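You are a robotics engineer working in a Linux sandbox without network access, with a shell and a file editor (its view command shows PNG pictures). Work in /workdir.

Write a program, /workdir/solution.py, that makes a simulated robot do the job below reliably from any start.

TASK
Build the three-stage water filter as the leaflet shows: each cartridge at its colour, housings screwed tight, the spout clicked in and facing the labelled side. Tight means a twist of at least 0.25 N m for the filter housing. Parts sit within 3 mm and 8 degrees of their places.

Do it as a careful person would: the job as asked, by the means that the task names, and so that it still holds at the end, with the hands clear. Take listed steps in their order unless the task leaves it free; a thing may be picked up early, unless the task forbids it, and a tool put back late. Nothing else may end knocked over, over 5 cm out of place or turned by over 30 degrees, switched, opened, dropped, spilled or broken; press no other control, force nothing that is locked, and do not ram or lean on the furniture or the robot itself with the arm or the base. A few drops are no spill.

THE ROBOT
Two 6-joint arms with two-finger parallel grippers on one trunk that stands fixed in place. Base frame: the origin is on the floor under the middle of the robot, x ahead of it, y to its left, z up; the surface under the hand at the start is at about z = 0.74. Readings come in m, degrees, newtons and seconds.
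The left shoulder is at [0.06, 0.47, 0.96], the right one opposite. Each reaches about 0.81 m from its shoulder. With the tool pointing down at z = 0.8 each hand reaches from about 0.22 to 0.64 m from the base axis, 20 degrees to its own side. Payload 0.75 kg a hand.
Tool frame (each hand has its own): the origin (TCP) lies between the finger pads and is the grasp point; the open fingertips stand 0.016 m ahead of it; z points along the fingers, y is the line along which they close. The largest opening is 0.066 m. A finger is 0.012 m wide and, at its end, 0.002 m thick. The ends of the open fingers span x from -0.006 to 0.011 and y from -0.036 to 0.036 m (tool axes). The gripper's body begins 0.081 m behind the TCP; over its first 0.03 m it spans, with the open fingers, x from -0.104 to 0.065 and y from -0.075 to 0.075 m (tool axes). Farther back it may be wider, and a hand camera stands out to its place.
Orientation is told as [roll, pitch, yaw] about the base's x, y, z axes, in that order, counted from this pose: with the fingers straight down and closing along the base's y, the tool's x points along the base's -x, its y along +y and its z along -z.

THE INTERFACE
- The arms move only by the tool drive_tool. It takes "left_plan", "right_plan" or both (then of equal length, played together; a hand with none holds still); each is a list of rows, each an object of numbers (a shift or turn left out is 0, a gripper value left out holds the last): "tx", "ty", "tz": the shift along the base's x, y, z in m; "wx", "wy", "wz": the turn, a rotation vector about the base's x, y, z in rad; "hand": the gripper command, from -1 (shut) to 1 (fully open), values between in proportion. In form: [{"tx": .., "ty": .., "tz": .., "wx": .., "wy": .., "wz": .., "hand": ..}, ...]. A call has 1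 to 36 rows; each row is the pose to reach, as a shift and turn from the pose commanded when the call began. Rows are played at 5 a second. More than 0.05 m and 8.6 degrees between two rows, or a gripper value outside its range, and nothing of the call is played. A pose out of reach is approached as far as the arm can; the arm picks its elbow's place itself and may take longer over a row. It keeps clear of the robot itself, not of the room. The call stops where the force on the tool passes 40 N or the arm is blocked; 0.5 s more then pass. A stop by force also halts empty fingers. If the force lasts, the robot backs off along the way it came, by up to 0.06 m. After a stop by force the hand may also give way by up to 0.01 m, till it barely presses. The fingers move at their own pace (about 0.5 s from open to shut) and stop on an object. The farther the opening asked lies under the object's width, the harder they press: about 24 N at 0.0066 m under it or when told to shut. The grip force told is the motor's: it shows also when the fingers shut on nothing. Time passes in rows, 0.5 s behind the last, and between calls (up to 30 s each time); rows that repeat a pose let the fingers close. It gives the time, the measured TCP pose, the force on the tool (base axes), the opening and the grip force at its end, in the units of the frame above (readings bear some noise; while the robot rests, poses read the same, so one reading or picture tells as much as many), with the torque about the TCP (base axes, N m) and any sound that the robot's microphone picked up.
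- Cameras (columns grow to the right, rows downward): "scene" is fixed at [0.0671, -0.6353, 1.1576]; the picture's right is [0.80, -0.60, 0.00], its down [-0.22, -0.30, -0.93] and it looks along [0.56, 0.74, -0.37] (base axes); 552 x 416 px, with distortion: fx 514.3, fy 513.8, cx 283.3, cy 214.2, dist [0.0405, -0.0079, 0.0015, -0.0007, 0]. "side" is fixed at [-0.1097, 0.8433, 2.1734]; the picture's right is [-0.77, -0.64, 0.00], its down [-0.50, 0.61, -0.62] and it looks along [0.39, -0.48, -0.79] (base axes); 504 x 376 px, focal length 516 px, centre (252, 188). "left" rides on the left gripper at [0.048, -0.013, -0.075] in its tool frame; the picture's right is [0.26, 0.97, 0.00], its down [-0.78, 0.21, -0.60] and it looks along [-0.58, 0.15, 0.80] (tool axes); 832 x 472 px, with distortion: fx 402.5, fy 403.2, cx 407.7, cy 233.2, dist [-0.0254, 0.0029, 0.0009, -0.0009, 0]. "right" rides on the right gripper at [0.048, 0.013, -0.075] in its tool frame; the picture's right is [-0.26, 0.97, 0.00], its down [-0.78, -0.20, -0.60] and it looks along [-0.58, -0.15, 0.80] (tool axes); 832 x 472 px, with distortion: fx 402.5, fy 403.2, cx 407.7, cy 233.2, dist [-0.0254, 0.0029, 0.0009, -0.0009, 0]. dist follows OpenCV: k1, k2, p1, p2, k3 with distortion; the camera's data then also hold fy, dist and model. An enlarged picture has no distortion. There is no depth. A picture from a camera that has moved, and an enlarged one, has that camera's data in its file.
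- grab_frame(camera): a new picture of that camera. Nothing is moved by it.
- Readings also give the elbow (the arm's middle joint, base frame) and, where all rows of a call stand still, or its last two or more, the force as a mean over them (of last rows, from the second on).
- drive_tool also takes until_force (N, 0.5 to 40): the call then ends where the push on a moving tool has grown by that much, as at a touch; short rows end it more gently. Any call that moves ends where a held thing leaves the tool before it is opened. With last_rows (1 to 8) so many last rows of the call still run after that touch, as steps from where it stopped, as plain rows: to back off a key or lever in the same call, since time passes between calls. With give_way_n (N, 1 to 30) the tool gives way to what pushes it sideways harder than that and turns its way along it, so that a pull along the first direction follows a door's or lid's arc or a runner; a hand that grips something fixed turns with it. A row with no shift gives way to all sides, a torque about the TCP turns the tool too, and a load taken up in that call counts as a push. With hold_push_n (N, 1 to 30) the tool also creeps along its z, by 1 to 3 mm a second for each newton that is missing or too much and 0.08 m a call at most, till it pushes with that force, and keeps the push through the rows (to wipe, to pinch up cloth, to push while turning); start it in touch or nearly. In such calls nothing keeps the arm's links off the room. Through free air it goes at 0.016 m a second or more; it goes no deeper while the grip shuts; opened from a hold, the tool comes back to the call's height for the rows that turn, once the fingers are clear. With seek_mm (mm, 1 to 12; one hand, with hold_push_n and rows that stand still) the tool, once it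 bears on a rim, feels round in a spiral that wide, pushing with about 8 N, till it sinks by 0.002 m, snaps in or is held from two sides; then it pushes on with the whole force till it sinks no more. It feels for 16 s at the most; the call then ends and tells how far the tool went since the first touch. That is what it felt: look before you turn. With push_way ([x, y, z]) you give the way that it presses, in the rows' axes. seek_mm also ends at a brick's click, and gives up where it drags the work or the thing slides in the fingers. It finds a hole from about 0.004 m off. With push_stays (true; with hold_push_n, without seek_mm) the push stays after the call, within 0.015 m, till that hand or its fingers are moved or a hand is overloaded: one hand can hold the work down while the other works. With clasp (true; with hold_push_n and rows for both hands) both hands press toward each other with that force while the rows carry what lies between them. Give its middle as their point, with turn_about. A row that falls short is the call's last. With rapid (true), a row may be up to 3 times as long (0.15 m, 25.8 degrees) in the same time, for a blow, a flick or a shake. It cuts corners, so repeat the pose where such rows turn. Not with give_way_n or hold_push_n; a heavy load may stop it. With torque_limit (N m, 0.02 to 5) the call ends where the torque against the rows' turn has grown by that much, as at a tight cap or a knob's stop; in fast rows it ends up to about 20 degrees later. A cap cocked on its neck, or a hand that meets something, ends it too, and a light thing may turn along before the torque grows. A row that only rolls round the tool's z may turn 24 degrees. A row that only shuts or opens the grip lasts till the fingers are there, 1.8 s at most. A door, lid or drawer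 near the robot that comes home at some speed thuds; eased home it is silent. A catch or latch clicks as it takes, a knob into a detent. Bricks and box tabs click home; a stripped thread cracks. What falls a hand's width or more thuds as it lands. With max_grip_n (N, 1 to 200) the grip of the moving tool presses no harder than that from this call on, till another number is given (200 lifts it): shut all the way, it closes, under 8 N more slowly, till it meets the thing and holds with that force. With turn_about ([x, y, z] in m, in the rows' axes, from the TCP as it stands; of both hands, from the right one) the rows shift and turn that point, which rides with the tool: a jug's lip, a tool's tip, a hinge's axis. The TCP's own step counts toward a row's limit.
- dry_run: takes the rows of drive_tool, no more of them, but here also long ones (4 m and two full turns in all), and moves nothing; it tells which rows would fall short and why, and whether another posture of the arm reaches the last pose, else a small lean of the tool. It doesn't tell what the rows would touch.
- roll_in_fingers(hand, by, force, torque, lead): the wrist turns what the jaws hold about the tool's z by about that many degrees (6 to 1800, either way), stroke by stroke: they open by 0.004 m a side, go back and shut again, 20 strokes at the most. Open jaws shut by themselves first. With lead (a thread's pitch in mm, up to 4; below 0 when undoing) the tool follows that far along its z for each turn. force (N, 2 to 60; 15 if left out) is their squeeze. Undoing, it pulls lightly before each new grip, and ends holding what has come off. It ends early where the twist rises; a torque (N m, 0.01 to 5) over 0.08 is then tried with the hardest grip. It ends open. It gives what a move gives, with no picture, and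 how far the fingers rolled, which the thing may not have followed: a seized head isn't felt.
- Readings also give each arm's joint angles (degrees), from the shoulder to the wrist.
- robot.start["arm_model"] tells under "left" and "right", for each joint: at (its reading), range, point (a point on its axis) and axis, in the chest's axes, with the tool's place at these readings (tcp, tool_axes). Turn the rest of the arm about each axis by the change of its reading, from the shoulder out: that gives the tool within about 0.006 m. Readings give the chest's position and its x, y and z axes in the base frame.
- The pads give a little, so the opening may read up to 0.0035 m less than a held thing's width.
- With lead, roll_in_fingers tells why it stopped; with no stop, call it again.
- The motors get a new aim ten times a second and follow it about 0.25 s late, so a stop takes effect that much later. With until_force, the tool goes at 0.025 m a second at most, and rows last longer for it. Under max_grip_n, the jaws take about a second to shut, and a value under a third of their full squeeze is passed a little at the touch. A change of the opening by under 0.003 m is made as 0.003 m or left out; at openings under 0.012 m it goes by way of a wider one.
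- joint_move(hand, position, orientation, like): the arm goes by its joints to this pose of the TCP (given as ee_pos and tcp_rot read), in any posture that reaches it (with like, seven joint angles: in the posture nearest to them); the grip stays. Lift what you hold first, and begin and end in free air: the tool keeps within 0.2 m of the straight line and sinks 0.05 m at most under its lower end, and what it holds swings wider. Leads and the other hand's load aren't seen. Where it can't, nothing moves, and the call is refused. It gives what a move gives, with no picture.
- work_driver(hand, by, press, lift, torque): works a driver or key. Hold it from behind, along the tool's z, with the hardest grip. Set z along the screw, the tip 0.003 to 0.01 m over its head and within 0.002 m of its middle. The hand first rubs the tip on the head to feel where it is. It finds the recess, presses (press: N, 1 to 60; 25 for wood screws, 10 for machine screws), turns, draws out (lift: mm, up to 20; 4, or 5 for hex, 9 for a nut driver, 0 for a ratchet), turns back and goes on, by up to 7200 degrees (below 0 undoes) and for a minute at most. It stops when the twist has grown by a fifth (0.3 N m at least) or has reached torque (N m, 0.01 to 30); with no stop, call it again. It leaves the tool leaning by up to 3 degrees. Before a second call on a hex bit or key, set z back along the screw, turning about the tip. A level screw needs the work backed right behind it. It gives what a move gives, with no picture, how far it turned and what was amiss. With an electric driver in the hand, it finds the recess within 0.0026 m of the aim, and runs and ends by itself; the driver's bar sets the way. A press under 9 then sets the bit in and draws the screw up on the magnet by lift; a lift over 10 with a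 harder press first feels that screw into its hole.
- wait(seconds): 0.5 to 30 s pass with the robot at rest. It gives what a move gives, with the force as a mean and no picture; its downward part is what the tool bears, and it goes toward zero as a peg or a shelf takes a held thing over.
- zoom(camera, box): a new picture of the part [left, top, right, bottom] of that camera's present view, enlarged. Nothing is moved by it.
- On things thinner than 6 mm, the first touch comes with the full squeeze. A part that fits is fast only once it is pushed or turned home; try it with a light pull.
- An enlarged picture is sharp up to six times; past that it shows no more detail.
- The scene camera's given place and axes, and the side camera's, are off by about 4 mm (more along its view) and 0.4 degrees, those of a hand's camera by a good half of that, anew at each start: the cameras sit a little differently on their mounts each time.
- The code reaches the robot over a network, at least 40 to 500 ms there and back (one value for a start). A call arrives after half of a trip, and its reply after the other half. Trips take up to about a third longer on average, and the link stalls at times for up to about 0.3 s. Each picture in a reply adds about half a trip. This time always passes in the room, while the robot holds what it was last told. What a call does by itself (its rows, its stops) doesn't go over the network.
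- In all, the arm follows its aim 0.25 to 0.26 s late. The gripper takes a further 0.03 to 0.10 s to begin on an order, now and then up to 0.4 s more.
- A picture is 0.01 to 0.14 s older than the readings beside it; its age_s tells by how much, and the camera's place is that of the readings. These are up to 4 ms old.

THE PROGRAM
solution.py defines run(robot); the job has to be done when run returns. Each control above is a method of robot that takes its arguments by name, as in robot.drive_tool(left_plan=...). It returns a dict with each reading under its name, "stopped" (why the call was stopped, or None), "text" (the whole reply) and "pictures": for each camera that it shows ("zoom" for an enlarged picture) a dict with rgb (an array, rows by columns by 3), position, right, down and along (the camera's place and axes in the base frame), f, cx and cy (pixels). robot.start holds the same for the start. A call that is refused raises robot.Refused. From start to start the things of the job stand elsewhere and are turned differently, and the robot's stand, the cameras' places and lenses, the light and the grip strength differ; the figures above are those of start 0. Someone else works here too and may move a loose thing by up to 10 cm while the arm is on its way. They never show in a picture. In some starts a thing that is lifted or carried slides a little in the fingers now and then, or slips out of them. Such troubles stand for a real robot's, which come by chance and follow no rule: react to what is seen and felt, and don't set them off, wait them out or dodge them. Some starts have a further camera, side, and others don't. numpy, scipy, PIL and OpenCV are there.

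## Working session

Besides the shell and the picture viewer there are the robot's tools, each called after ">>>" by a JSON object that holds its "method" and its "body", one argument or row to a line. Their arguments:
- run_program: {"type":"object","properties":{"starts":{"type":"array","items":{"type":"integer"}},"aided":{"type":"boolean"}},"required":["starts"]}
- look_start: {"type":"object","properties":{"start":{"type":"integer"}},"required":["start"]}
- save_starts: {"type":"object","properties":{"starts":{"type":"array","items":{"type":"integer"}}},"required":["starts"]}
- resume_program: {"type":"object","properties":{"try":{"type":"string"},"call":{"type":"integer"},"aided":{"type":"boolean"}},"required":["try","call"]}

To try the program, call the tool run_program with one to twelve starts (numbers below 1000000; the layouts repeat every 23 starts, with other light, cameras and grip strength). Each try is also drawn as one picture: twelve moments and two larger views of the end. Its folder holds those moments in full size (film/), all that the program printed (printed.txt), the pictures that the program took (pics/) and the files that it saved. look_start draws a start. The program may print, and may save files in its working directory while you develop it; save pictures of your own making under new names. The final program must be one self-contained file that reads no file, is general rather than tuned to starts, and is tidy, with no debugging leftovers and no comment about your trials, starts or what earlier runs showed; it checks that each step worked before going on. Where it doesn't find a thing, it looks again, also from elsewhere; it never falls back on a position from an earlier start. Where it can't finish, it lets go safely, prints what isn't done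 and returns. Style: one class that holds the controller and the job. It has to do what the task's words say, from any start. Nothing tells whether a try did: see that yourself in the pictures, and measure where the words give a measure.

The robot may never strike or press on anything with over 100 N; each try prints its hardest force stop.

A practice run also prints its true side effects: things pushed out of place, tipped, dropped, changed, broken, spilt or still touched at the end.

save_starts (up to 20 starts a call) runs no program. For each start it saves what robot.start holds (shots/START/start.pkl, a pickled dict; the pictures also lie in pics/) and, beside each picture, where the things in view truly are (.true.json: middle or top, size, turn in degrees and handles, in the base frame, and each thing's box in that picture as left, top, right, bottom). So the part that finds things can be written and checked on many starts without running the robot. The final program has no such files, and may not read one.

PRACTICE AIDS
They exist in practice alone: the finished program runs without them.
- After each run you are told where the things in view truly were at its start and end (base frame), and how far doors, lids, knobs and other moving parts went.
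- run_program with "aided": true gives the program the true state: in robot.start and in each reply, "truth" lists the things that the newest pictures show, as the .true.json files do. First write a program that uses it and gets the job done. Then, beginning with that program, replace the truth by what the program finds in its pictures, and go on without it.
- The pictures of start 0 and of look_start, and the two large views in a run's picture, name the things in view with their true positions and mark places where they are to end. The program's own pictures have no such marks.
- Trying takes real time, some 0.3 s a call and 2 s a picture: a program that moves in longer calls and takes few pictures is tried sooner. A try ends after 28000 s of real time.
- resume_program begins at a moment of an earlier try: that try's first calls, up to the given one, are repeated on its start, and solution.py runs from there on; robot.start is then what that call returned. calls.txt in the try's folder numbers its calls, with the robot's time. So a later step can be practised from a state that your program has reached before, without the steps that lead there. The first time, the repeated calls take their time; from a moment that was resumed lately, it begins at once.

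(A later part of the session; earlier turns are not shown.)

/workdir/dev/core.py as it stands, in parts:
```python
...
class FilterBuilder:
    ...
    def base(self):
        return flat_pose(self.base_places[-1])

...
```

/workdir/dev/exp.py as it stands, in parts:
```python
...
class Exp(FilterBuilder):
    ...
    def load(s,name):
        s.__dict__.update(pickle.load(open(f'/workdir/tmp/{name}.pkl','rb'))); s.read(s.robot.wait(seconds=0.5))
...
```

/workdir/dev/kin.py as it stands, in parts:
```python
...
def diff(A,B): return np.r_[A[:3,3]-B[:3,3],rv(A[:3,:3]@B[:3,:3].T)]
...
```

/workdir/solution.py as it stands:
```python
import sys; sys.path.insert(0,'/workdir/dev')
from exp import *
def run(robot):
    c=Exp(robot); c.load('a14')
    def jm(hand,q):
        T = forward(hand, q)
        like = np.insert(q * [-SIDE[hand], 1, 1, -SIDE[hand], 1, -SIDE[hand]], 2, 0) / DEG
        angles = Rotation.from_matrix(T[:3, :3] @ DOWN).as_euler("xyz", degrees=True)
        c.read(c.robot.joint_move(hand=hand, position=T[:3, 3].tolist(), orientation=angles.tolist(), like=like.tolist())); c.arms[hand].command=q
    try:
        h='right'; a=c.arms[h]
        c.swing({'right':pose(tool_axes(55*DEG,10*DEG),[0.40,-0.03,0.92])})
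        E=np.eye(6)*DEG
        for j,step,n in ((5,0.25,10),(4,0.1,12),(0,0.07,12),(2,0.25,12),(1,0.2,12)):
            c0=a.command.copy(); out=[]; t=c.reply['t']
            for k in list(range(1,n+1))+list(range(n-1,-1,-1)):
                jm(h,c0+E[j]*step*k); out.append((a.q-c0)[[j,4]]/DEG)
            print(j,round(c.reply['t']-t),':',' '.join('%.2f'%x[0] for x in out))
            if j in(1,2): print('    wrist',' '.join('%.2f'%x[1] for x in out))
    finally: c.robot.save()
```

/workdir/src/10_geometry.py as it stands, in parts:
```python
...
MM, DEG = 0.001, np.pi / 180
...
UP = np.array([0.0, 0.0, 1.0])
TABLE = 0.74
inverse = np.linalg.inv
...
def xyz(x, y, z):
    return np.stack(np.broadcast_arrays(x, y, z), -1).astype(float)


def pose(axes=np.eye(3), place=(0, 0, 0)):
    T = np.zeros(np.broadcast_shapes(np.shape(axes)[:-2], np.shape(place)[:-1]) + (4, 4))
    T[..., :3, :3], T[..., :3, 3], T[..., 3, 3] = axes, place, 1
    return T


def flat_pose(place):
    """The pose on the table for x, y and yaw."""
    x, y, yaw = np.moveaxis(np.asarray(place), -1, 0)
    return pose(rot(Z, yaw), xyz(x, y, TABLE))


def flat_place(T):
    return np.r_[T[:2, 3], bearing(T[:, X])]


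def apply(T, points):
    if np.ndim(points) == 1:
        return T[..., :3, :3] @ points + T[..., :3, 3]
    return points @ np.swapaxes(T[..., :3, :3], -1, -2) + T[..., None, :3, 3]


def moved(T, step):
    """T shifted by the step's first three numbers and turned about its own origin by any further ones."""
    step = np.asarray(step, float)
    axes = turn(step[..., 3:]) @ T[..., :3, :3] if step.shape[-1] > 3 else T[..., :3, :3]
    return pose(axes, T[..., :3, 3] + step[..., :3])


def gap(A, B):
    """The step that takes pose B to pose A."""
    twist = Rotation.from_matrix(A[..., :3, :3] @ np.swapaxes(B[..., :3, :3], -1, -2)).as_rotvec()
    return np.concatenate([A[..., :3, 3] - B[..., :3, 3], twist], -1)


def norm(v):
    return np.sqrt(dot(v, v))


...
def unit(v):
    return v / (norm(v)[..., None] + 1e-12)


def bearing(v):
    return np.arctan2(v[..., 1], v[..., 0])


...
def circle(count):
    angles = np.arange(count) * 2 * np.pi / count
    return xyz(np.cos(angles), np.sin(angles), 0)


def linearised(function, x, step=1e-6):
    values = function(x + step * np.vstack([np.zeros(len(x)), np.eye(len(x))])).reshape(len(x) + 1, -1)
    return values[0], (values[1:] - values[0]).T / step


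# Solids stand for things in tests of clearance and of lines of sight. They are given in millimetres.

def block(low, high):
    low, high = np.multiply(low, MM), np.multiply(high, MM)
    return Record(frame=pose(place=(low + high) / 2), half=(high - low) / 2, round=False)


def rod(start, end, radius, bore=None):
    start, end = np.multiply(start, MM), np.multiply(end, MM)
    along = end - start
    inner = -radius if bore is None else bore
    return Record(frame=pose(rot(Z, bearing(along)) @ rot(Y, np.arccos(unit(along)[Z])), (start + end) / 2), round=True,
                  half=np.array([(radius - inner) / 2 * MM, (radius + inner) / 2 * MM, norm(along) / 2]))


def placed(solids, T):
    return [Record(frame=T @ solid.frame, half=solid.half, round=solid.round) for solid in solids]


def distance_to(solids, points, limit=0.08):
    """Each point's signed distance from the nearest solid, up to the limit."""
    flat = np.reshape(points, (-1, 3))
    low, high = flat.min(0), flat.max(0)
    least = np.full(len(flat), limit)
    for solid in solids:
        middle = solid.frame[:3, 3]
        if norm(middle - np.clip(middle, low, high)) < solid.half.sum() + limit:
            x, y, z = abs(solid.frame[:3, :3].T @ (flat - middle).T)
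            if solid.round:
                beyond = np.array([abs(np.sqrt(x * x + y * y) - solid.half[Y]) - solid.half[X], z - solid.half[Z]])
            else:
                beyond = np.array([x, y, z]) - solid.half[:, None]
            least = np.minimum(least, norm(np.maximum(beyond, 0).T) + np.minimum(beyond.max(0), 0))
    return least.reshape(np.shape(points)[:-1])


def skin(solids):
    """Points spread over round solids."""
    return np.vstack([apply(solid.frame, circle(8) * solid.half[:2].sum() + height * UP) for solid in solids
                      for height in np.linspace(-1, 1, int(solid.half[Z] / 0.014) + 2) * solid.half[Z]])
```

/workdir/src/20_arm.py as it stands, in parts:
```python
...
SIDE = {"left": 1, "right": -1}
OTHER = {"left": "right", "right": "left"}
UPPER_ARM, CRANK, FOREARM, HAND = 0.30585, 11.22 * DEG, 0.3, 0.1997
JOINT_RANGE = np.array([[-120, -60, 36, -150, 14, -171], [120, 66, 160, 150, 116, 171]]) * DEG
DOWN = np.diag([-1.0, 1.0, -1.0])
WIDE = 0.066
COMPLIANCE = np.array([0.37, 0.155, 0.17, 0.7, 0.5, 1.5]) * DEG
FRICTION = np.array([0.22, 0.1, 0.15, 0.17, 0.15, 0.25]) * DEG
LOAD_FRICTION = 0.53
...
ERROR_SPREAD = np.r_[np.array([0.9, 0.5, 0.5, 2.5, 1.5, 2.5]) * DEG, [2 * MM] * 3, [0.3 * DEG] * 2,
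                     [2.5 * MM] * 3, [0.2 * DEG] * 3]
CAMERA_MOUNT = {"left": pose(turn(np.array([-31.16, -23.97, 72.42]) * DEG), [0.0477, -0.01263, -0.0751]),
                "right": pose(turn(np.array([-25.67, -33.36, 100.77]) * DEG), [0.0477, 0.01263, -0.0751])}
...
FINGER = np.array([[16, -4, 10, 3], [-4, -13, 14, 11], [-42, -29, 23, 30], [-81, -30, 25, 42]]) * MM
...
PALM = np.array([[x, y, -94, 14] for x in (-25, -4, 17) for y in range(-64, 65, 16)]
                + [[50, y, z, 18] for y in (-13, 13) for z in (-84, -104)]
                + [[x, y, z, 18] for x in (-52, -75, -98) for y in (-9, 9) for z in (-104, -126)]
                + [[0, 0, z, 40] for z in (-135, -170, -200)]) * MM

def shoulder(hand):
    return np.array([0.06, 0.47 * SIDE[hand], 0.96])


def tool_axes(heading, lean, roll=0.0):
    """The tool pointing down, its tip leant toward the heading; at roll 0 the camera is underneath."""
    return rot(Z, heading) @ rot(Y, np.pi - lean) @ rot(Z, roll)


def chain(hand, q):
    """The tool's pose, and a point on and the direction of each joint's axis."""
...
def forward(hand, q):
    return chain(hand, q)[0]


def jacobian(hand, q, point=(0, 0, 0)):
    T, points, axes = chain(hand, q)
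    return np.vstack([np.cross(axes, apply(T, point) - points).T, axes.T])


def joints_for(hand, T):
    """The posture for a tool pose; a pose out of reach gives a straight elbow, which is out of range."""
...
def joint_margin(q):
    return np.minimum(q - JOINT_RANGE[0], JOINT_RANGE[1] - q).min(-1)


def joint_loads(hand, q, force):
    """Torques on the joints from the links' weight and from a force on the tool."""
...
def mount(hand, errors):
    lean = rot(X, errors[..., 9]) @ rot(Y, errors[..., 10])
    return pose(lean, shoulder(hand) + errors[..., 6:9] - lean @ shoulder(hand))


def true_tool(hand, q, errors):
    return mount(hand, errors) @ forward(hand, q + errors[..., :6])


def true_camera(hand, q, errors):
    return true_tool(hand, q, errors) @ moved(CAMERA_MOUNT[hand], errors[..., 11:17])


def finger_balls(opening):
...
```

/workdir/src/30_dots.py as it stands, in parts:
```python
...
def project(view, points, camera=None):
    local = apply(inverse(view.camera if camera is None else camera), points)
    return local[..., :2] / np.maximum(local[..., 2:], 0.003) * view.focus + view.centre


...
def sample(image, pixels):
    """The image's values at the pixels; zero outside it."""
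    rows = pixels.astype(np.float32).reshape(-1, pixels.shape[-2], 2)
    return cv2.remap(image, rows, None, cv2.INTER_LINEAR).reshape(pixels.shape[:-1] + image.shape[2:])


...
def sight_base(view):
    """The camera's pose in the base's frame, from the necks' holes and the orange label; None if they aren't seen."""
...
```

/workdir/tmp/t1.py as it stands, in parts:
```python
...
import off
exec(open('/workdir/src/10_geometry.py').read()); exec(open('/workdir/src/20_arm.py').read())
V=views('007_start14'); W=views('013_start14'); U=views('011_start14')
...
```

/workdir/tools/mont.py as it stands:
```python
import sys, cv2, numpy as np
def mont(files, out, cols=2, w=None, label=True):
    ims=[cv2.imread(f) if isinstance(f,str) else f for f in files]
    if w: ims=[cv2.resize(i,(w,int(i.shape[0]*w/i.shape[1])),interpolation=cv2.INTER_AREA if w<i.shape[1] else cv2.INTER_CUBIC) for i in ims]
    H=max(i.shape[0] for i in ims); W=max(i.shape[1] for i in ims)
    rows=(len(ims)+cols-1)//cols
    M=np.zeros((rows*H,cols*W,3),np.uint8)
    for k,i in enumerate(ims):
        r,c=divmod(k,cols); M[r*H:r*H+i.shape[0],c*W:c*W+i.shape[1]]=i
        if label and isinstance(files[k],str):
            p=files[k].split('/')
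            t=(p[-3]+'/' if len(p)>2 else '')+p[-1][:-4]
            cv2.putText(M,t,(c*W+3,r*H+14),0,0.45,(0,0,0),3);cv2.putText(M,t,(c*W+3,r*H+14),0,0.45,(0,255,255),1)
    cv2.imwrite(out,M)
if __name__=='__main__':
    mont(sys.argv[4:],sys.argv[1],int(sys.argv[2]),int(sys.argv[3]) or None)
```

View /workdir/tmp/a.png

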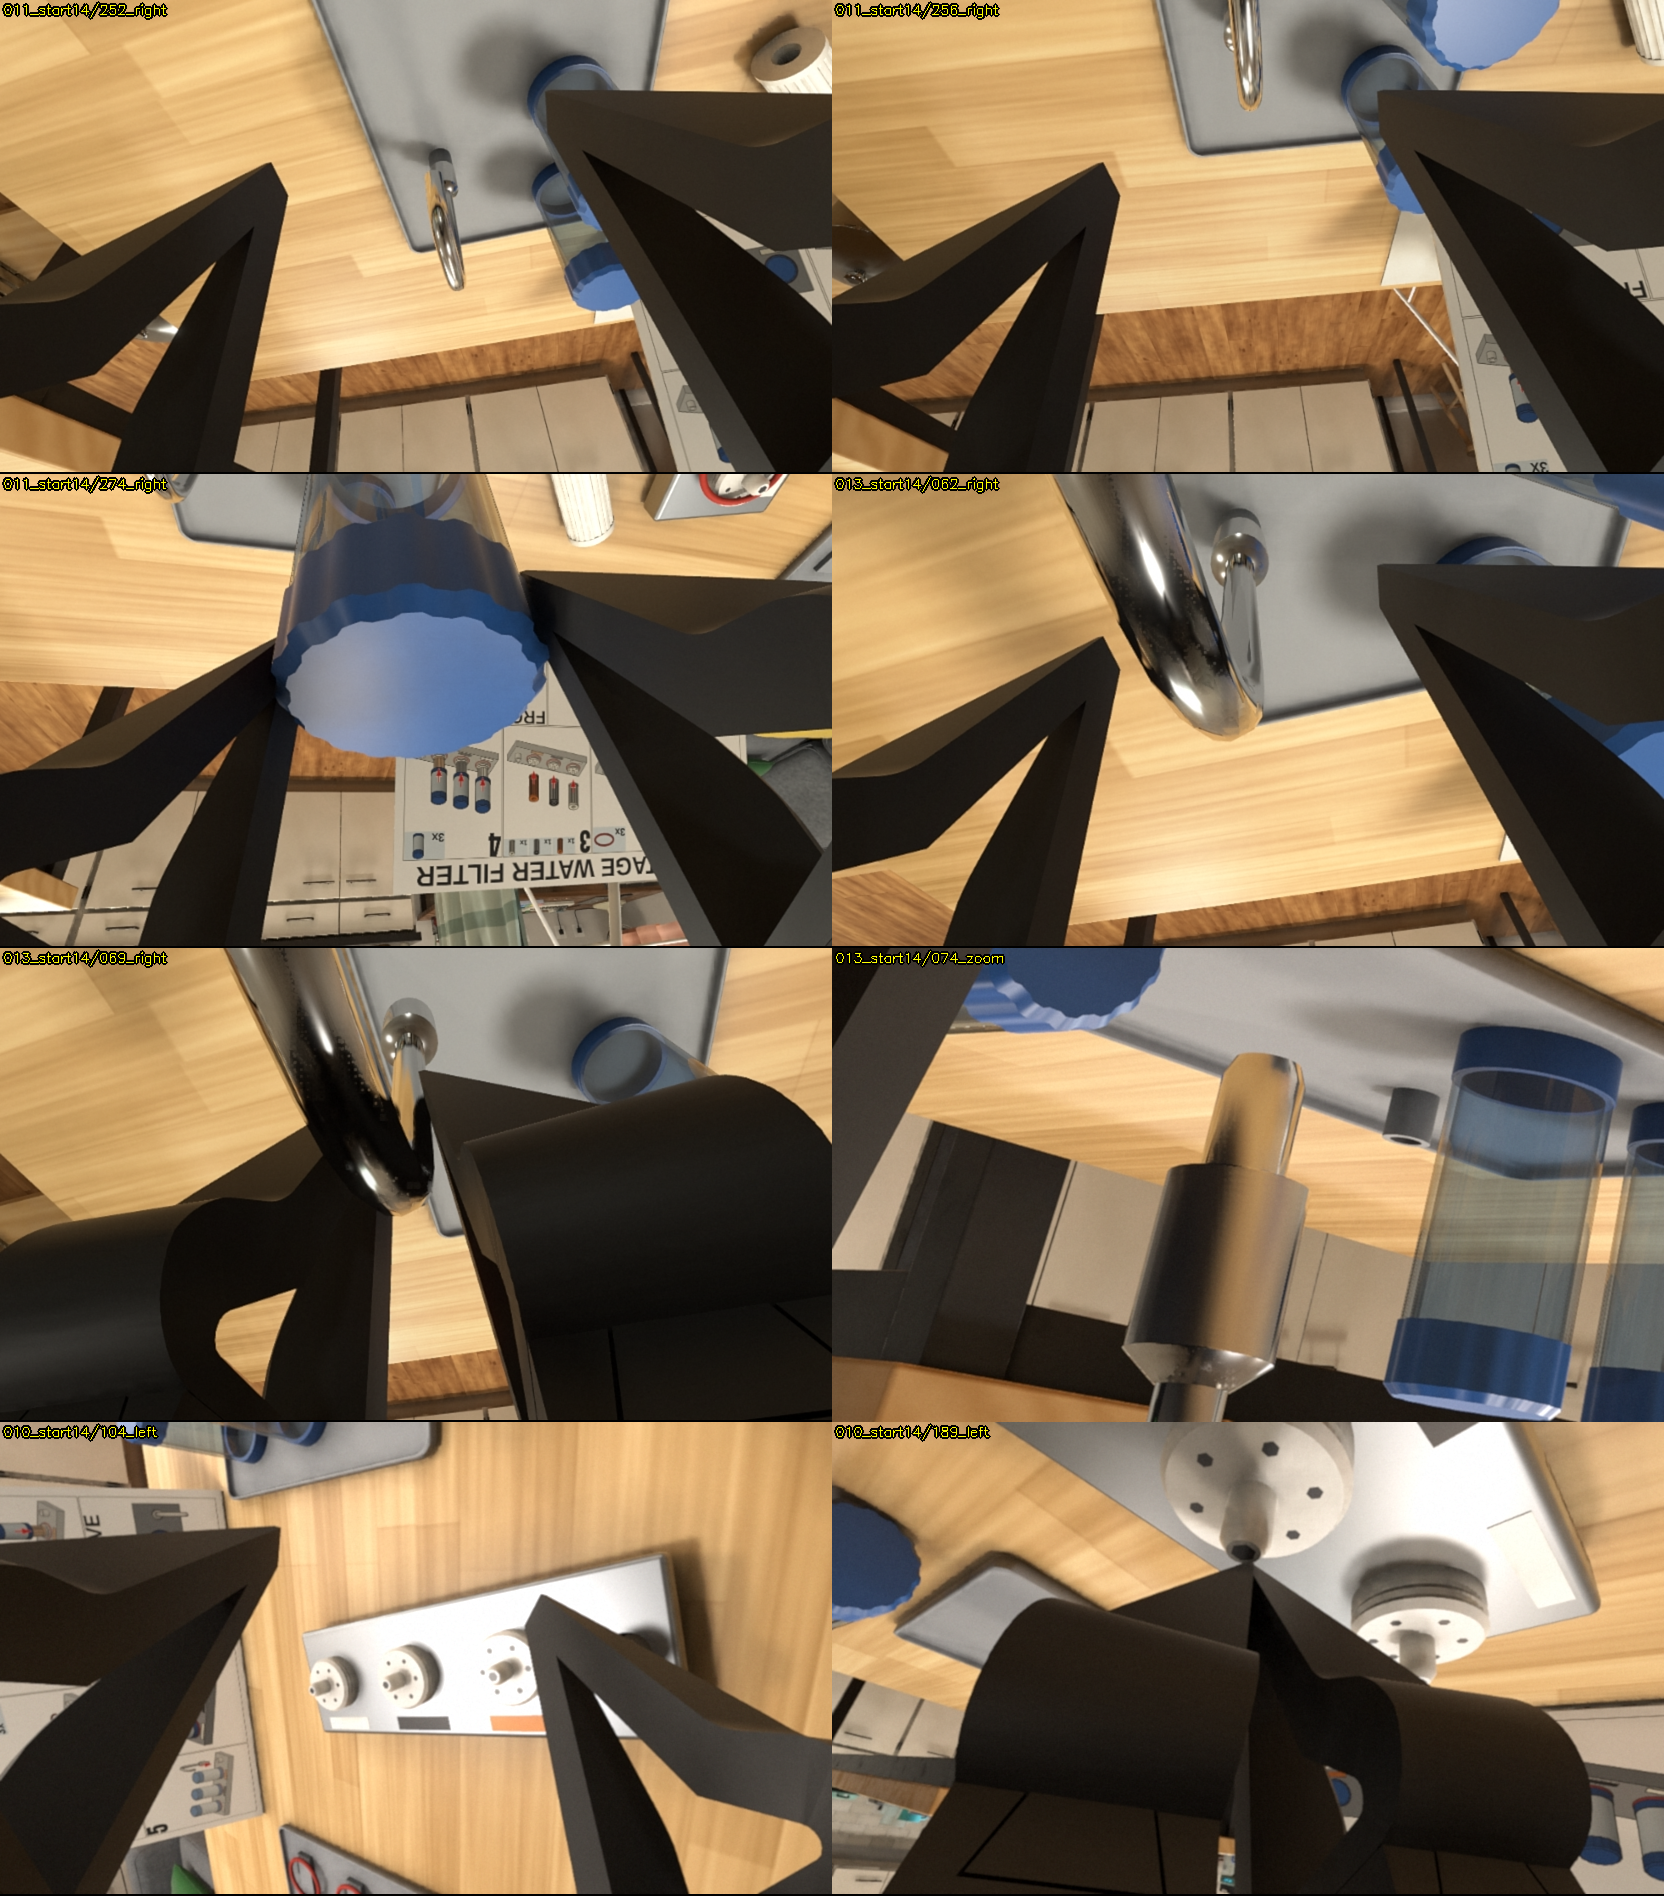

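```bash
cd /workdir && cat > src/40_kinds.py <<'EOF'


# Outlines are given in millimetres. Each row holds a point, the edge's direction there, the normals of the two faces
# that meet in it, and a radius if the edge is the flank of a tube around that point.

def tube(path, radius):
    points, along = (path[1:] + path[:-1]) / 2, unit(np.diff(path, axis=0))
    return np.vstack([np.c_[points * MM, way * along, np.zeros((len(points), 6)), np.full(len(points), radius * MM)]
                      for way in ((1, -1) if radius else (1,))])


def lathe(profile, x=0, count=16):
    """A turned shape. Its profile of radii and heights runs up the outside; the two ends only give directions."""
    profile, out, rows = np.array(profile, float), circle(count), []
    slopes = np.diff(profile, axis=0)
    normals = [unit(out * rise - UP * spread) for spread, rise in slopes]
    for (radius, z), below, above in zip(profile[1:], normals, normals[1:]):
        rows.append(np.c_[(out * radius + [x, 0, z]) * MM, np.cross(UP, out), below, above, np.zeros(count)])
    for (radius, z), (spread, rise) in zip(profile, slopes):
        if spread == 0 and rise > 5:
            rows.append(tube(xyz(x, 0, z + np.linspace(0, rise, int(rise / 8) + 2)), radius))
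    return np.vstack(rows)


def rectangle(middle, length, width, step):
    corners = np.add(middle, xyz([-1, 1, 1, -1, -1], [-1, -1, 1, 1, -1], 0) * [length / 2, width / 2, 0])
    return np.vstack([tube(np.linspace(a, b, int(norm(b - a) / step) + 2), 0) for a, b in zip(corners, corners[1:])])


RED, ORANGE, BLUE, BLACK, WHITE, GREY, WOOD = range(7)


def patches(*groups):
    """Points behind which the picture should show a colour."""
    return np.vstack([np.c_[points * MM, np.full(len(points), colour)] for colour, points in groups])


def cartridge(name, colour):
    return Record(name=name + " cartridge", round=True, width=39 * MM, height=92 * MM, seat=NECK_TOP,
                  solids=[rod((0, 0, 0), (0, 0, 92), 19.5)],
                  edges=lathe([(8, 9), (8, 0), (19.5, 0), (19.5, 92), (8, 92), (8, 83)]),
                  colours=patches((colour, xyz(0, 0, np.arange(10, 75, 8)))))


BEND = np.linspace(0, np.pi, 11)
PIPE = np.vstack([xyz(0, 0, np.linspace(48, 104, 8)), xyz(32.5 - 32.5 * np.cos(BEND), 0, 111.5 + 32.5 * np.sin(BEND)),
                  [65, 0, 104]])
CARTRIDGES = [cartridge("white", WHITE), cartridge("black", BLACK), cartridge("orange", ORANGE)]
RING = Record(name="sealing ring", round=True, width=57.5 * MM, height=4.5 * MM, seat=DECK,
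              solids=[rod((0, 0, 0), (0, 0, 4.5), 28.7, 24.3)],
              edges=tube(circle(24)[np.arange(25) % 24] * 26.7 + 2.25 * UP, 2.25),
              colours=patches((RED, circle(16) * 26.5 + 2.25 * UP)))
HOUSING = Record(name="housing", round=True, width=56 * MM, height=115 * MM, seat=42 * MM,
                 solids=[rod((0, 0, 0), (0, 0, 115), 28)],
                 edges=lathe([(24.5, 9), (24.5, 0), (28, 0), (28, 14), (28, 93), (28, 112), (25, 115), (0, 115)]),
                 colours=patches((BLUE, circle(8) * 18 + 110 * UP), (BLUE, circle(8) * 27 + 7 * UP)))
SPOUT = Record(name="spout", round=False, width=10 * MM, height=149 * MM, seat=30 * MM,
               solids=[rod((0, 0, 0), (0, 0, 18), 6), rod((0, 0, 18), (0, 0, 43), 10)]
               + [rod(PIPE[a], PIPE[b], 5) for a, b in ((0, 8), (8, 10), (10, 12), (12, 14), (14, 16), (16, 19))],
               edges=np.vstack([lathe([(6, 1), (6, 18), (10, 18), (10, 42), (5, 46)], count=8), tube(PIPE, 5)]),
               colours=patches((GREY, xyz(0, 0, np.arange(5, 45, 5)))))
SLEEVE = Record(name="sleeve", solids=[rod((0, 0, 0), (0, 0, 18), 9.5)])
BAR = Record(name="bar", solids=[block((-12, -29, -7), (12, 29, 0))])
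TRAY = Record(name="tray", round=False,
              solids=[block((-135, -105, 0), (135, 105, 4))] + [block((x - 2, -105, 0), (x + 2, 105, 14)) for x in (-133, 133)]
              + [block((-135, y - 2, 0), (135, y + 2, 14)) for y in (-103, 103)],
              edges=rectangle((0, 0, 13), 270, 210, 20),
              colours=patches((GREY, rectangle((0, 0, 8), 240, 180, 60)[:, :3] / MM),
                              (WOOD, rectangle((0, 0, 8), 310, 250, 70)[:, :3] / MM)))
BASE = Record(name="base", round=False,
              solids=[block((-146, -50, 0), (154, 50, 29)), rod((124.5, 0, 29), (124.5, 0, 48), 12)]
              + [rod((x, 0, 29), (x, 0, top), radius) for x in NECKS / MM for radius, top in ((23.5, 44), (6, 61))],
              edges=np.vstack([rectangle((4, 0, 29), 296, 96, 25), lathe([(12, 29), (12, 48), (8.5, 48), (6, 45)], 124.5)]
                              + [lathe([(23.5, 29), (23.5, 42), (20.5, 45), (6, 45), (6, 59)], x, 12) for x in NECKS / MM]
                              + [rectangle((x, LABELS / MM, 29), 50, 11, 10) for x in NECKS / MM]),
              colours=patches(*((colour, xyz(x + np.array([-15, 0, 15]), LABELS / MM, 29))
                                for colour, x in zip((WHITE, BLACK, ORANGE), NECKS / MM)),
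                              (GREY, rectangle((4, 10, 29), 270, 56, 70)[:, :3] / MM)))
# The table, the robot's stand and trunk, and the far strip of the table with the leaflet.
ROOM = [block((140, -650, 640), (950, 650, 740)), block((-200, -650, 640), (190, 650, 835)),
        block((-200, -200, 640), (130, 200, 1600)), block((745, -220, 740), (950, 270, 1010))]
UNSEEN = [block((140, -650, 640), (950, 650, 895))]
EOF
cat > src/60_motion.py <<'EOF'


class FilterBuilder:
    """The controller and the job. A step that goes wrong raises RuntimeError, and its part is tried afresh."""

    def __init__(self, robot):
        self.robot, self.random = robot, np.random.default_rng(0)
        self.room, self.things, self.base = ROOM + UNSEEN, [], None
        self.sightings, self.base_places = [], []
        self.arms = {hand: Record(hand=hand, errors=np.zeros(17), camera_offsets=[], opening=WIDE, held=None, visited=[])
                     for hand in SIDE}
        self.read(robot.start)
        for arm in self.arms.values():
            arm.first_view = self.develop(arm, robot.start["pictures"][arm.hand])

    # Moving the arms

    def read(self, reply):
        self.reply = reply
        weight = np.array([8.0] * 3 + [1.0] * 3)
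        for hand, arm in self.arms.items():
            q = np.delete(reply[hand + "_joint angles"], 2) * JOINT_SIGNS[hand] * DEG
            axes = Rotation.from_euler("xyz", reply[hand + "_tcp_rot"], degrees=True).as_matrix() @ DOWN
            arm.read_pose = pose(axes, reply[hand + "_ee_pos"])
            arm.q = q + damped_step(jacobian(hand, q) * weight[:, None], gap(arm.read_pose, forward(hand, q)) * weight, 1)
            arm.width, arm.force = reply[hand + "_width"], np.array(reply[hand + "_contact_force"])
        return reply

    def tool(self, arm, q=None):
        return true_tool(arm.hand, arm.q if q is None else q, arm.errors)

    def posture(self, arm, T):
        return joints_for(arm.hand, inverse(mount(arm.hand, arm.errors)) @ T) - arm.errors[:6]

    def lead(self, arm, q, way, push=np.zeros(3)):
        """The command at which the soft joints, moving that way, come to rest at q while the tool pushes so hard."""
        give = COMPLIANCE * joint_loads(arm.hand, q, -push)
        return q - give + way * (FRICTION + LOAD_FRICTION * abs(give))

    def anchor(self, arm):
        """Sets the commanded pose outright, where it isn't known."""
        arm.goal, arm.way = np.clip(arm.q, *JOINT_RANGE), np.zeros(6)
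        arm.command = self.lead(arm, arm.goal, 0)
        T = forward(arm.hand, arm.command)
        angles = Rotation.from_matrix(T[:3, :3] @ DOWN).as_euler("xyz", degrees=True)
        like = np.insert(arm.command * JOINT_SIGNS[arm.hand] / DEG, 2, 0)
        self.read(self.robot.joint_move(hand=arm.hand, position=T[:3, 3].tolist(), orientation=angles.tolist(),
                                        like=like.tolist()))

    def play(self, arm, commands, **options):
        for first in range(0, len(commands), 36):
            part = np.array(commands[first:first + 36])
            steps = gap(forward(arm.hand, part), forward(arm.hand, arm.command))
            rows = [dict(zip(("tx", "ty", "tz", "wx", "wy", "wz"), step), hand=2 * arm.opening / WIDE - 1)
                    for step in steps.tolist()]
            stop = self.read(self.robot.drive_tool(**{arm.hand + "_plan": rows}, **options))["stopped"]
            arm.command = part[-1]
            if stop:
                self.anchor(arm)
                raise RuntimeError(stop)

    def follow(self, arm, path, speed, push=np.zeros(3), **options):
        """Takes the arm through the postures, easing in and out."""
        path = filled([arm.goal, *path])
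        if joint_margin(path).min() < -2 * DEG:
            raise RuntimeError("a move would leave the arm's reach")
        ways = [arm.way]
        for step in np.diff(path, axis=0):
            ways.append(np.clip(ways[-1] + step / (0.15 * DEG), -1, 1))
        commands = filled([arm.command, *self.lead(arm, path[1:], np.array(ways[1:]), push)])
        poses = forward(arm.hand, commands)
        steps = gap(poses[1:], poses[:-1])
        time = np.r_[0, np.cumsum(np.maximum(norm(steps[:, :3]) / 0.044, norm(steps[:, 3:]) / (8 * DEG)) + 1e-9)]
        pace = np.convolve(np.ones(int(time[-1] / speed) + 1), np.ones(3 if time[-1] > 0.4 else 1))
        moments = np.cumsum(np.r_[pace, 0]) / pace.sum() * time[-1]
        arm.goal, arm.way = path[-1], ways[-1]
        self.play(arm, np.transpose([np.interp(moments, time, joint) for joint in commands.T]), **options)

    def line(self, arm, start, end):
        step = gap(end, start)
        count = int(max(norm(step[:3]) / 0.01, norm(step[3:]) / (4 * DEG))) + 2
        return self.posture(arm, moved(start, np.linspace(0, 1, count)[1:, None] * step))

    def glide(self, arm, T, speed=0.4, **options):
        self.follow(arm, self.line(arm, self.tool(arm, arm.goal), T), speed, **options)

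    def shift(self, arm, step, speed=0.4, **options):
        self.glide(arm, moved(self.tool(arm, arm.goal), step), speed, **options)

    def settle(self, arm, T, tip=np.zeros(3), tolerance=0.8 * MM):
        """Nudges the arm, mainly at the wrist, which sticks least, till a point on the tool is where T would have it."""
        freedom, weight = np.array([0.1, 0.4, 0.1, 1, 1, 1]), np.array([1, 1, 0.6, 0.02, 0.02, 0.02])
        for attempt in range(10):
            now = self.tool(arm)
            miss = np.r_[apply(T, tip) - apply(now, tip), gap(T, now)[3:]] * weight
            if norm(miss[:3]) < tolerance:
                break
            J = jacobian(arm.hand, arm.q, tip) * weight[:, None] * freedom
            self.follow(arm, [arm.goal + 0.7 * freedom * damped_step(J, miss, 0.004)], 0.4)
        return attempt, miss[:3]

    def grip(self, arm, opening, force=200):
        arm.opening = opening
        self.play(arm, [arm.command] * 2, max_grip_n=force)

    # Keeping clear

    def obstacles(self, arm, ignore=()):
        other = self.arms[OTHER[arm.hand]]
        T, joints, _ = chain(other.hand, other.q)
        solids = self.room + placed(GRIPPER, T) + [rod(a / MM, b / MM, 45) for a, b in zip(joints[1:3], joints[2:4])]
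        for thing in self.things:
            if not any(thing is spared for spared in (arm.held, *ignore)):
                solids += placed(thing.kind.solids, thing.pose)
        return solids

    def clearance(self, arm, postures, opening=None, ignore=(), laden=True):
        T, joints, _ = chain(arm.hand, postures + arm.errors[:6])
        balls = np.vstack([PALM, finger_balls(arm.width if opening is None else opening)])
        if arm.held and laden:
            balls = np.vstack([balls, np.insert(apply(arm.grasp, skin(arm.held.kind.solids)), 3, 0, 1)])
        forearm = np.linspace(joints[..., 2, :], joints[..., 3, :], 8, axis=-2)
        points = apply(mount(arm.hand, arm.errors), np.concatenate([apply(T, balls[:, :3]), forearm], -2))
        return (distance_to(self.obstacles(arm, ignore), points) - np.r_[balls[:, 3], [0.04] * 8]).min(-1)

    def route(self, arm, goal):
        """A way to the posture, raised as far as it needs to be to stay clear; None if there is none."""
        best, least = None, np.inf
        for attempt in range(40):
            ends = np.array([arm.goal, goal])
            rise = self.random.uniform(0.2, 1, (2, 1)) * attempt * DEG
            vias = ends + rise * np.array([[0, -1, 0, 0, np.cos(q[3]), 0] for q in ends])
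            path = filled([arm.goal, *np.clip(vias, *JOINT_RANGE), goal])
            room = self.clearance(arm, path)
            gone = np.r_[0, np.cumsum(norm(np.diff(forward(arm.hand, path)[:, :3, 3], axis=0)))]
            wanted = np.minimum(room[0] + 0.1 * gone, room[-1] + 0.1 * (gone[-1] - gone)) - 1 * MM
            lack = (np.minimum(wanted, 0.022) - room).max()
            if lack <= 0:
                return path
            if lack < least and room.min() > min(room[0] - 1 * MM, room[-1] - 1 * MM, 8 * MM):
                best, least = path, lack
        return best

    def travel(self, arm, T):
        path = self.route(arm, self.posture(arm, T))
        if path is None:
            raise RuntimeError("there is no clear way for the arm")
        self.follow(arm, path, 0.7 if arm.held else 1)

    def park(self, arm):
        rest = pose(tool_axes(0, 0), [0.3, 0.48 * SIDE[arm.hand], 1.02])
        if norm(gap(rest, self.tool(arm))[:3]) > 0.03:
            self.travel(arm, rest)
EOF
cat > src/70_looking.py <<'EOF'

    # Looking

    def develop(self, arm, picture):
        axes = Rotation.from_matrix(np.transpose([picture["right"], picture["down"], picture["along"]])).as_matrix()
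        arm.camera_offsets.append(picture["position"] - apply(arm.read_pose, CAMERA_MOUNT[arm.hand][:3, 3]))
        told = pose(axes, picture["position"] - np.median(arm.camera_offsets, 0))
        arm.q = joints_for(arm.hand, told @ inverse(CAMERA_MOUNT[arm.hand]))
        K = np.array([[picture["f"], 0, picture["cx"]], [0, picture.get("fy", picture["f"]), picture["cy"]], [0, 0, 1]])
        rgb = picture["rgb"].astype(np.float32)
        if "dist" in picture:
            maps = cv2.initUndistortRectifyMap(K, np.array(picture["dist"], float), None, K, rgb.shape[1::-1], cv2.CV_32FC1)
            rgb = cv2.remap(rgb, *maps, cv2.INTER_CUBIC, borderMode=cv2.BORDER_REPLICATE).clip(0, 255)
        view = Record(arm=arm, q=arm.q, camera=true_camera(arm.hand, arm.q, arm.errors), rgb=rgb,
                      focus=K.diagonal()[:2], centre=K[:2, 2])
        view.free = free_of_fingers(view, self.tool(arm), arm.width)
        return view

    def look(self, arm, points=None):
        """A new view, enlarged to the points if there are any."""
        if points is not None:
            size = np.array(arm.first_view.free.shape[::-1])
            pixels = project(arm.first_view, points, true_camera(arm.hand, arm.q, arm.errors)).clip(0, size)
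            half = size * np.clip(((np.ptp(pixels, axis=0) + 50) / size).max(), 0.25, 1) / 2
            if half[0] < 0.42 * size[0]:
                middle = np.clip((pixels.min(0) + pixels.max(0)) / 2, half, size - half)
                box = np.r_[middle - half, middle + half].astype(int).tolist()
                return self.develop(arm, self.robot.zoom(camera=arm.hand, box=box)["pictures"]["zoom"])
        return self.develop(arm, self.robot.grab_frame(camera=arm.hand)["pictures"][arm.hand])

    def take_vantage(self, arm, points, weights=1, distances=(0.16, 0.3), ignore=()):
        """Moves the camera to where it sees most of the points, in a posture unlike the last ones."""
        count, draw = 2000, self.random.uniform
        targets = points[self.random.integers(len(points), size=count)]
        axes = tool_axes(bearing(targets - shoulder(arm.hand)) + draw(-0.8, 0.8, count), draw(-10, 50, count) * DEG,
                         draw(-np.pi, np.pi, count)) @ CAMERA_MOUNT[arm.hand][:3, :3]
        sight = unit(axes @ [0, -0.15, 1])
        cameras = pose(axes, targets - sight * draw(*distances, (count, 1)))
        postures = self.posture(arm, cameras @ inverse(CAMERA_MOUNT[arm.hand]))
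        usable = np.nonzero((joint_margin(postures) > 4 * DEG) & (sight[:, Z] < -0.6))[0][:200]
        usable = usable[self.clearance(arm, postures[usable]) > 0.025]
        obstacles = self.obstacles(arm, ignore)[len(self.room):]
        scores = []
        for camera, q in zip(cameras[usable], postures[usable]):
            seen = shown(arm.first_view, points, camera) & (norm(points - camera[:3, 3]) < 1.3 * distances[1])
            novelty = min([1] + [norm((q - earlier) * [2, 2, 2, 1, 1, 0.5]) for earlier in arm.visited[-8:]])
            scores.append(np.mean(seen * weights) * (1 + novelty))
        best = np.argsort(scores)[:-25:-1]
        clear = [1.01 - hidden(obstacles, points, camera[:3, 3]).mean() for camera in cameras[usable[best]]]
        for k in usable[best[np.argsort(-np.take(scores, best) * clear)[:5]]]:
            path = self.route(arm, postures[k])
            if path is not None:
                arm.visited.append(postures[k])
                return self.follow(arm, path, 1)
        raise RuntimeError("the camera can't be brought to look there")

    def survey(self, arm, middle, reach, count):
        """Views that together cover the table around a place."""
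        grid = xyz(*np.mgrid[0.22:0.76:0.03, -0.6:0.61:0.03], TABLE + 0.04).reshape(-1, 3)
        grid = grid[norm(grid[:, :2] - middle[:2]) < reach]
        weights, views = 1.2 - norm(grid[:, :2] - middle[:2]) / reach, []
        for _ in range(count):
            self.take_vantage(arm, grid, weights, (0.26, 0.4))
            views.append(self.look(arm))
            weights[shown(views[-1], grid)] *= 0.35
        return views

    def calibrate(self):
        """Fits both arms' errors, and the places where the base has stood, to all sightings of the base."""
        x = np.r_[self.arms["left"].errors, self.arms["right"].errors, np.ravel(self.base_places)]
        prior = np.r_[ERROR_SPREAD ** -2, ERROR_SPREAD ** -2, np.zeros(len(x) - 34)]
        for _ in range(3):
            information, slope = np.diag(prior + 1e-3), prior * x
            for s in self.sightings:
                used = np.r_[np.arange(17) + 17 * (s.hand == "right"), 34 + 3 * s.place + np.arange(3)]
                miss, J = linearised(lambda v: gap(inverse(flat_pose(v[:, 17:])) @ true_camera(s.hand, s.q, v[:, :17]),
                                                   s.camera) @ s.weight.T, x[used])
                s.trust = 1 / (1 + miss @ miss / 40)
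                information[np.ix_(used, used)] += s.trust * J.T @ J
                slope[used] += s.trust * J.T @ miss
            x = x - np.linalg.solve(information, slope)
        self.arms["left"].errors, self.arms["right"].errors = x[:17], x[17:34]
        self.base_places = list(x[34:].reshape(-1, 3))
        self.base.pose = flat_pose(self.base_places[-1])

    def note_base(self, view):
        """Adds the view to the calibration if it shows the base's holes."""
        sighting = sight_base(view)
        if not sighting:
            return False
        seen = true_camera(view.arm.hand, view.q, view.arm.errors) @ inverse(sighting.camera)
        if not self.base:
            self.base = self.add(BASE, seen)
        if self.base.unsettled:
            self.base_places.append(flat_place(seen))
            self.base.unsettled = False
        sighting.hand, sighting.q, sighting.place = view.arm.hand, view.q, len(self.base_places) - 1
        self.sightings.append(sighting)
        self.calibrate()
        return True

    def study_base(self, arm, count):
        for _ in range(3 * count):
            points = apply(self.base.pose, np.vstack([HOLES[::2], xyz(NECKS, LABELS, DECK)]))
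            self.take_vantage(arm, points, distances=(0.18, 0.34), ignore=[self.base])
            count -= self.note_base(self.look(arm, None if self.base.unsettled else points))
            if not count:
                return
        raise RuntimeError("the base isn't seen well enough")

    def add(self, kind, T):
        self.things.append(Record(kind=kind, pose=T, fitted=False, unsettled=True))
        return self.things[-1]
EOF
cat > src/50_outline.py <<'EOF'


# Finding things by their outlines and colours.

def free_of_fingers(view, tool, opening):
    free = np.ones(view.rgb.shape[:2], np.float32)
    for side in (-1, 1):
        corners = [[[x, side * (opening / 2 + y), z] for x in (low, high) for y in (0, thickness)]
                   for z, low, high, thickness in FINGER]
        pixels = project(view, apply(tool, np.array(corners))).astype(np.int32)
        for k in range(len(FINGER) - 1):
            cv2.fillConvexPoly(free, cv2.convexHull(pixels[k:k + 2].reshape(-1, 2)), 0)
    return cv2.erode(free, np.ones((7, 7)), borderValue=0)


def shown(view, points, camera=None):
    return sample(view.free, project(view, points, camera)) > 0.5


def hidden(solids, points, eye):
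    along = points[:, None] + unit(eye - points)[:, None] * np.geomspace(4 * MM, 0.16, 24)[:, None]
    return (distance_to(solids, along, 0) < -0.7 * MM).any(1)
EOF
python3 - <<'EOF'
import re
p='/workdir/src/10_geometry.py'; s=open(p).read()
s=s.replace('''# Solids stand''','''def damped_step(J, miss, damping):
    return np.linalg.solve(J.T @ J + np.eye(J.shape[1]) * np.square(damping), J.T @ miss)


def filled(path):
    """The postures, with more of them in between."""
    return np.vstack([path[0]] + [np.linspace(a, b, int(abs(b - a).max() / (2 * DEG)) + 2)[1:]
                                  for a, b in zip(path, path[1:])])


# Solids stand''')
s=s.replace("low, high = flat.min(0), flat.max(0)","low, high = flat.min(0, initial=9), flat.max(0, initial=-9)").replace("np.full(len(flat), limit)","np.full(len(flat), float(limit))")
open(p,'w').write(s)
p='/workdir/src/20_arm.py'; s=open(p).read()
s=s.replace('''UPPER_ARM, CRANK''','''JOINT_SIGNS = {"left": np.array([-1, 1, 1, -1, 1, -1]), "right": np.ones(6)}
UPPER_ARM, CRANK''',1)
s=s.replace('''

def shoulder(hand)''','''GRIPPER = [block((-115, -80, -240), (70, 80, -75)), block((-30, -70, -75), (25, 70, 16))]


def shoulder(hand)''',1)
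open(p,'w').write(s)
EOF
cat > tools/build.sh <<'EOF'
#!/bin/bash
# builds dev/prog.py from src; with "final" also solution.py
cd /workdir && cat src/*.py > dev/prog.py && python3 -c "import sys; sys.path.insert(0,'dev'); import prog" && if [ "$1" = final ]; then cp dev/prog.py solution.py; fi
EOF
chmod +x tools/build.sh; tools/build.sh; sed -n 20,32p src/20_arm.py; cat shots/0/pics/000_side.true.json | head -60; python3 -c "
import pickle; s=pickle.load(open('/workdir/shots/0/start.pkl','rb')); print({k:(v if k!='rgb' else v.shape) for k,v in s['pictures']['left'].items()})"; cat runs/013_start14/pics/074_zoom.json
```

```text
FINGER = np.array([[16, -4, 10, 3], [-4, -13, 14, 11], [-42, -29, 23, 30], [-81, -30, 25, 42]]) * MM
# Balls that fill the gripper's rail, its cameras and the wrist: x, y, z, radius.
PALM = np.array([[x, y, -94, 14] for x in (-25, -4, 17) for y in range(-64, 65, 16)]
                + [[50, y, z, 18] for y in (-13, 13) for z in (-84, -104)]
                + [[x, y, z, 18] for x in (-52, -75, -98) for y in (-9, 9) for z in (-104, -126)]
                + [[0, 0, z, 40] for z in (-135, -170, -200)]) * MM
GRIPPER = [block((-115, -80, -240), (70, 80, -75)), block((-30, -70, -75), (25, 70, 16))]


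def shoulder(hand):
    return np.array([0.06, 0.47 * SIDE[hand], 0.96])


{"time_s": 0.0, "things": [{"name": "filter base", "centre": [0.503, 0.04, 0.77], "size": [0.3, 0.1, 0.061], "yaw": 151.0, "tilt": 0, "foot_top_z": [0.74, 0.801], "box": [234, 175, 295, 254]}, {"name": "sealing ring", "centre": [0.477, 0.268, 0.753], "size": [0.057, 0.057, 0.005], "yaw": -80.0, "tilt": 0, "foot_top_z": [0.751, 0.756], "box": [215, 255, 233, 271]}, {"name": "white filter cartridge", "centre": [0.634, 0.392, 0.79], "size": [0.037, 0.039, 0.092], "yaw": -80.0, "tilt": 0, "foot_top_z": [0.744, 0.836], "box": [150, 243, 167, 269]}, {"name": "sealing ring", "centre": [0.564, 0.283, 0.753], "size": [0.057, 0.057, 0.005], "yaw": -80.0, "tilt": 0, "foot_top_z": [0.751, 0.756], "box": [191, 245, 209, 259]}, {"name": "black filter cartridge", "centre": [0.461, 0.361, 0.79], "size": [0.037, 0.039, 0.092], "yaw": -80.0, "tilt": 0, "foot_top_z": [0.744, 0.836], "box": [199, 268, 214, 294]}, {"name": "sealing ring", "centre": [0.651, 0.298, 0.753], "size": [0.057, 0.057, 0.005], "yaw": -80.0, "tilt": 0, "foot_top_z": [0.751, 0.756], "box": [169, 232, 187, 248]}, {"name": "orange filter cartridge", "centre": [0.548, 0.377, 0.79], "size": [0.037, 0.039, 0.092], "yaw": -80.0, "tilt": 0, "foot_top_z": [0.744, 0.836], "box": [174, 255, 190, 281]}, {"name": "filter housing", "centre": [0.346, -0.211, 0.768], "size": [0.056, 0.056, 0.115], "yaw": -125.0, "tilt": 90, "foot_top_z": [0.739, 0.796], "box": [325, 177, 362, 199]}, {"name": "filter housing", "centre": [0.575, -0.196, 0.801], "size": [0.056, 0.056, 0.115], "yaw": -87.0, "tilt": 0, "foot_top_z": [0.744, 0.859], "box": [280, 137, 297, 169]}, {"name": "filter housing", "centre": [0.663, -0.192, 0.801], "size": [0.056, 0.056, 0.115], "yaw": -87.0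, "tilt": 0, "foot_top_z": [0.744, 0.859], "box": [261, 126, 277, 159]}, {"name": "filter spout", "centre": [0.579, -0.296, 0.818], "size": [0.02, 0.078, 0.149], "yaw": -87.0, "tilt": 2, "foot_top_z": [0.742, 0.894], "box": [294, 118, 313, 142]}, {"name": "cartridge tray", "centre": [0.556, 0.327, 0.747], "size": [0.21, 0.27, 0.014], "yaw": -80.0, "tilt": 0, "foot_top_z": [0.74, 0.754], "box": [140, 222, 245, 309]}, {"name": "housing tray", "centre": [0.577, -0.241, 0.751], "size": [0.21, 0.27, 0.022], "yaw": -87.0, "tilt": 0, "foot_top_z": [0.74, 0.762], "box": [250, 124, 339, 191]}]}{'position': array([0.3838, 0.3076, 1.0644]), 'right': array([-0.2539,  0.9672,  0.0109]), 'down': array([0.7881, 0.2005, 0.5819]), 'along': array([ 0.5606,  0.1564, -0.8132]), 'f': 402.5, 'cx': 407.7, 'cy': 233.2, 'fy': 403.2, 'dist': array([-0.0254,  0.0029,  0.0009, -0.0009,  0.    ]), 'model': 'radial', 'age_s': 0.034, 'rgb': (472, 832, 3)}
{"position": [0.2103, 0.1801, 0.8896], "right": [0.5584, 0.8128, -0.1659], "down": [0.4266, -0.1098, 0.8977], "along": [0.7115, -0.572, -0.408], "f": 1641.1, "cx": 952.9, "cy": -129.4, "age_s": 0.11}
```

```bash
cd /workdir && df -h . | tail -1; du -sh runs; python3 tools/mont.py tmp/a.png 3 552 shots/{0,3,5}/pics/000_side.png shots/{5,9,13}/pics/000_scene.png
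```

```text
/dev/vda        252G  1.9G   80G   3% /
306M	runs
```

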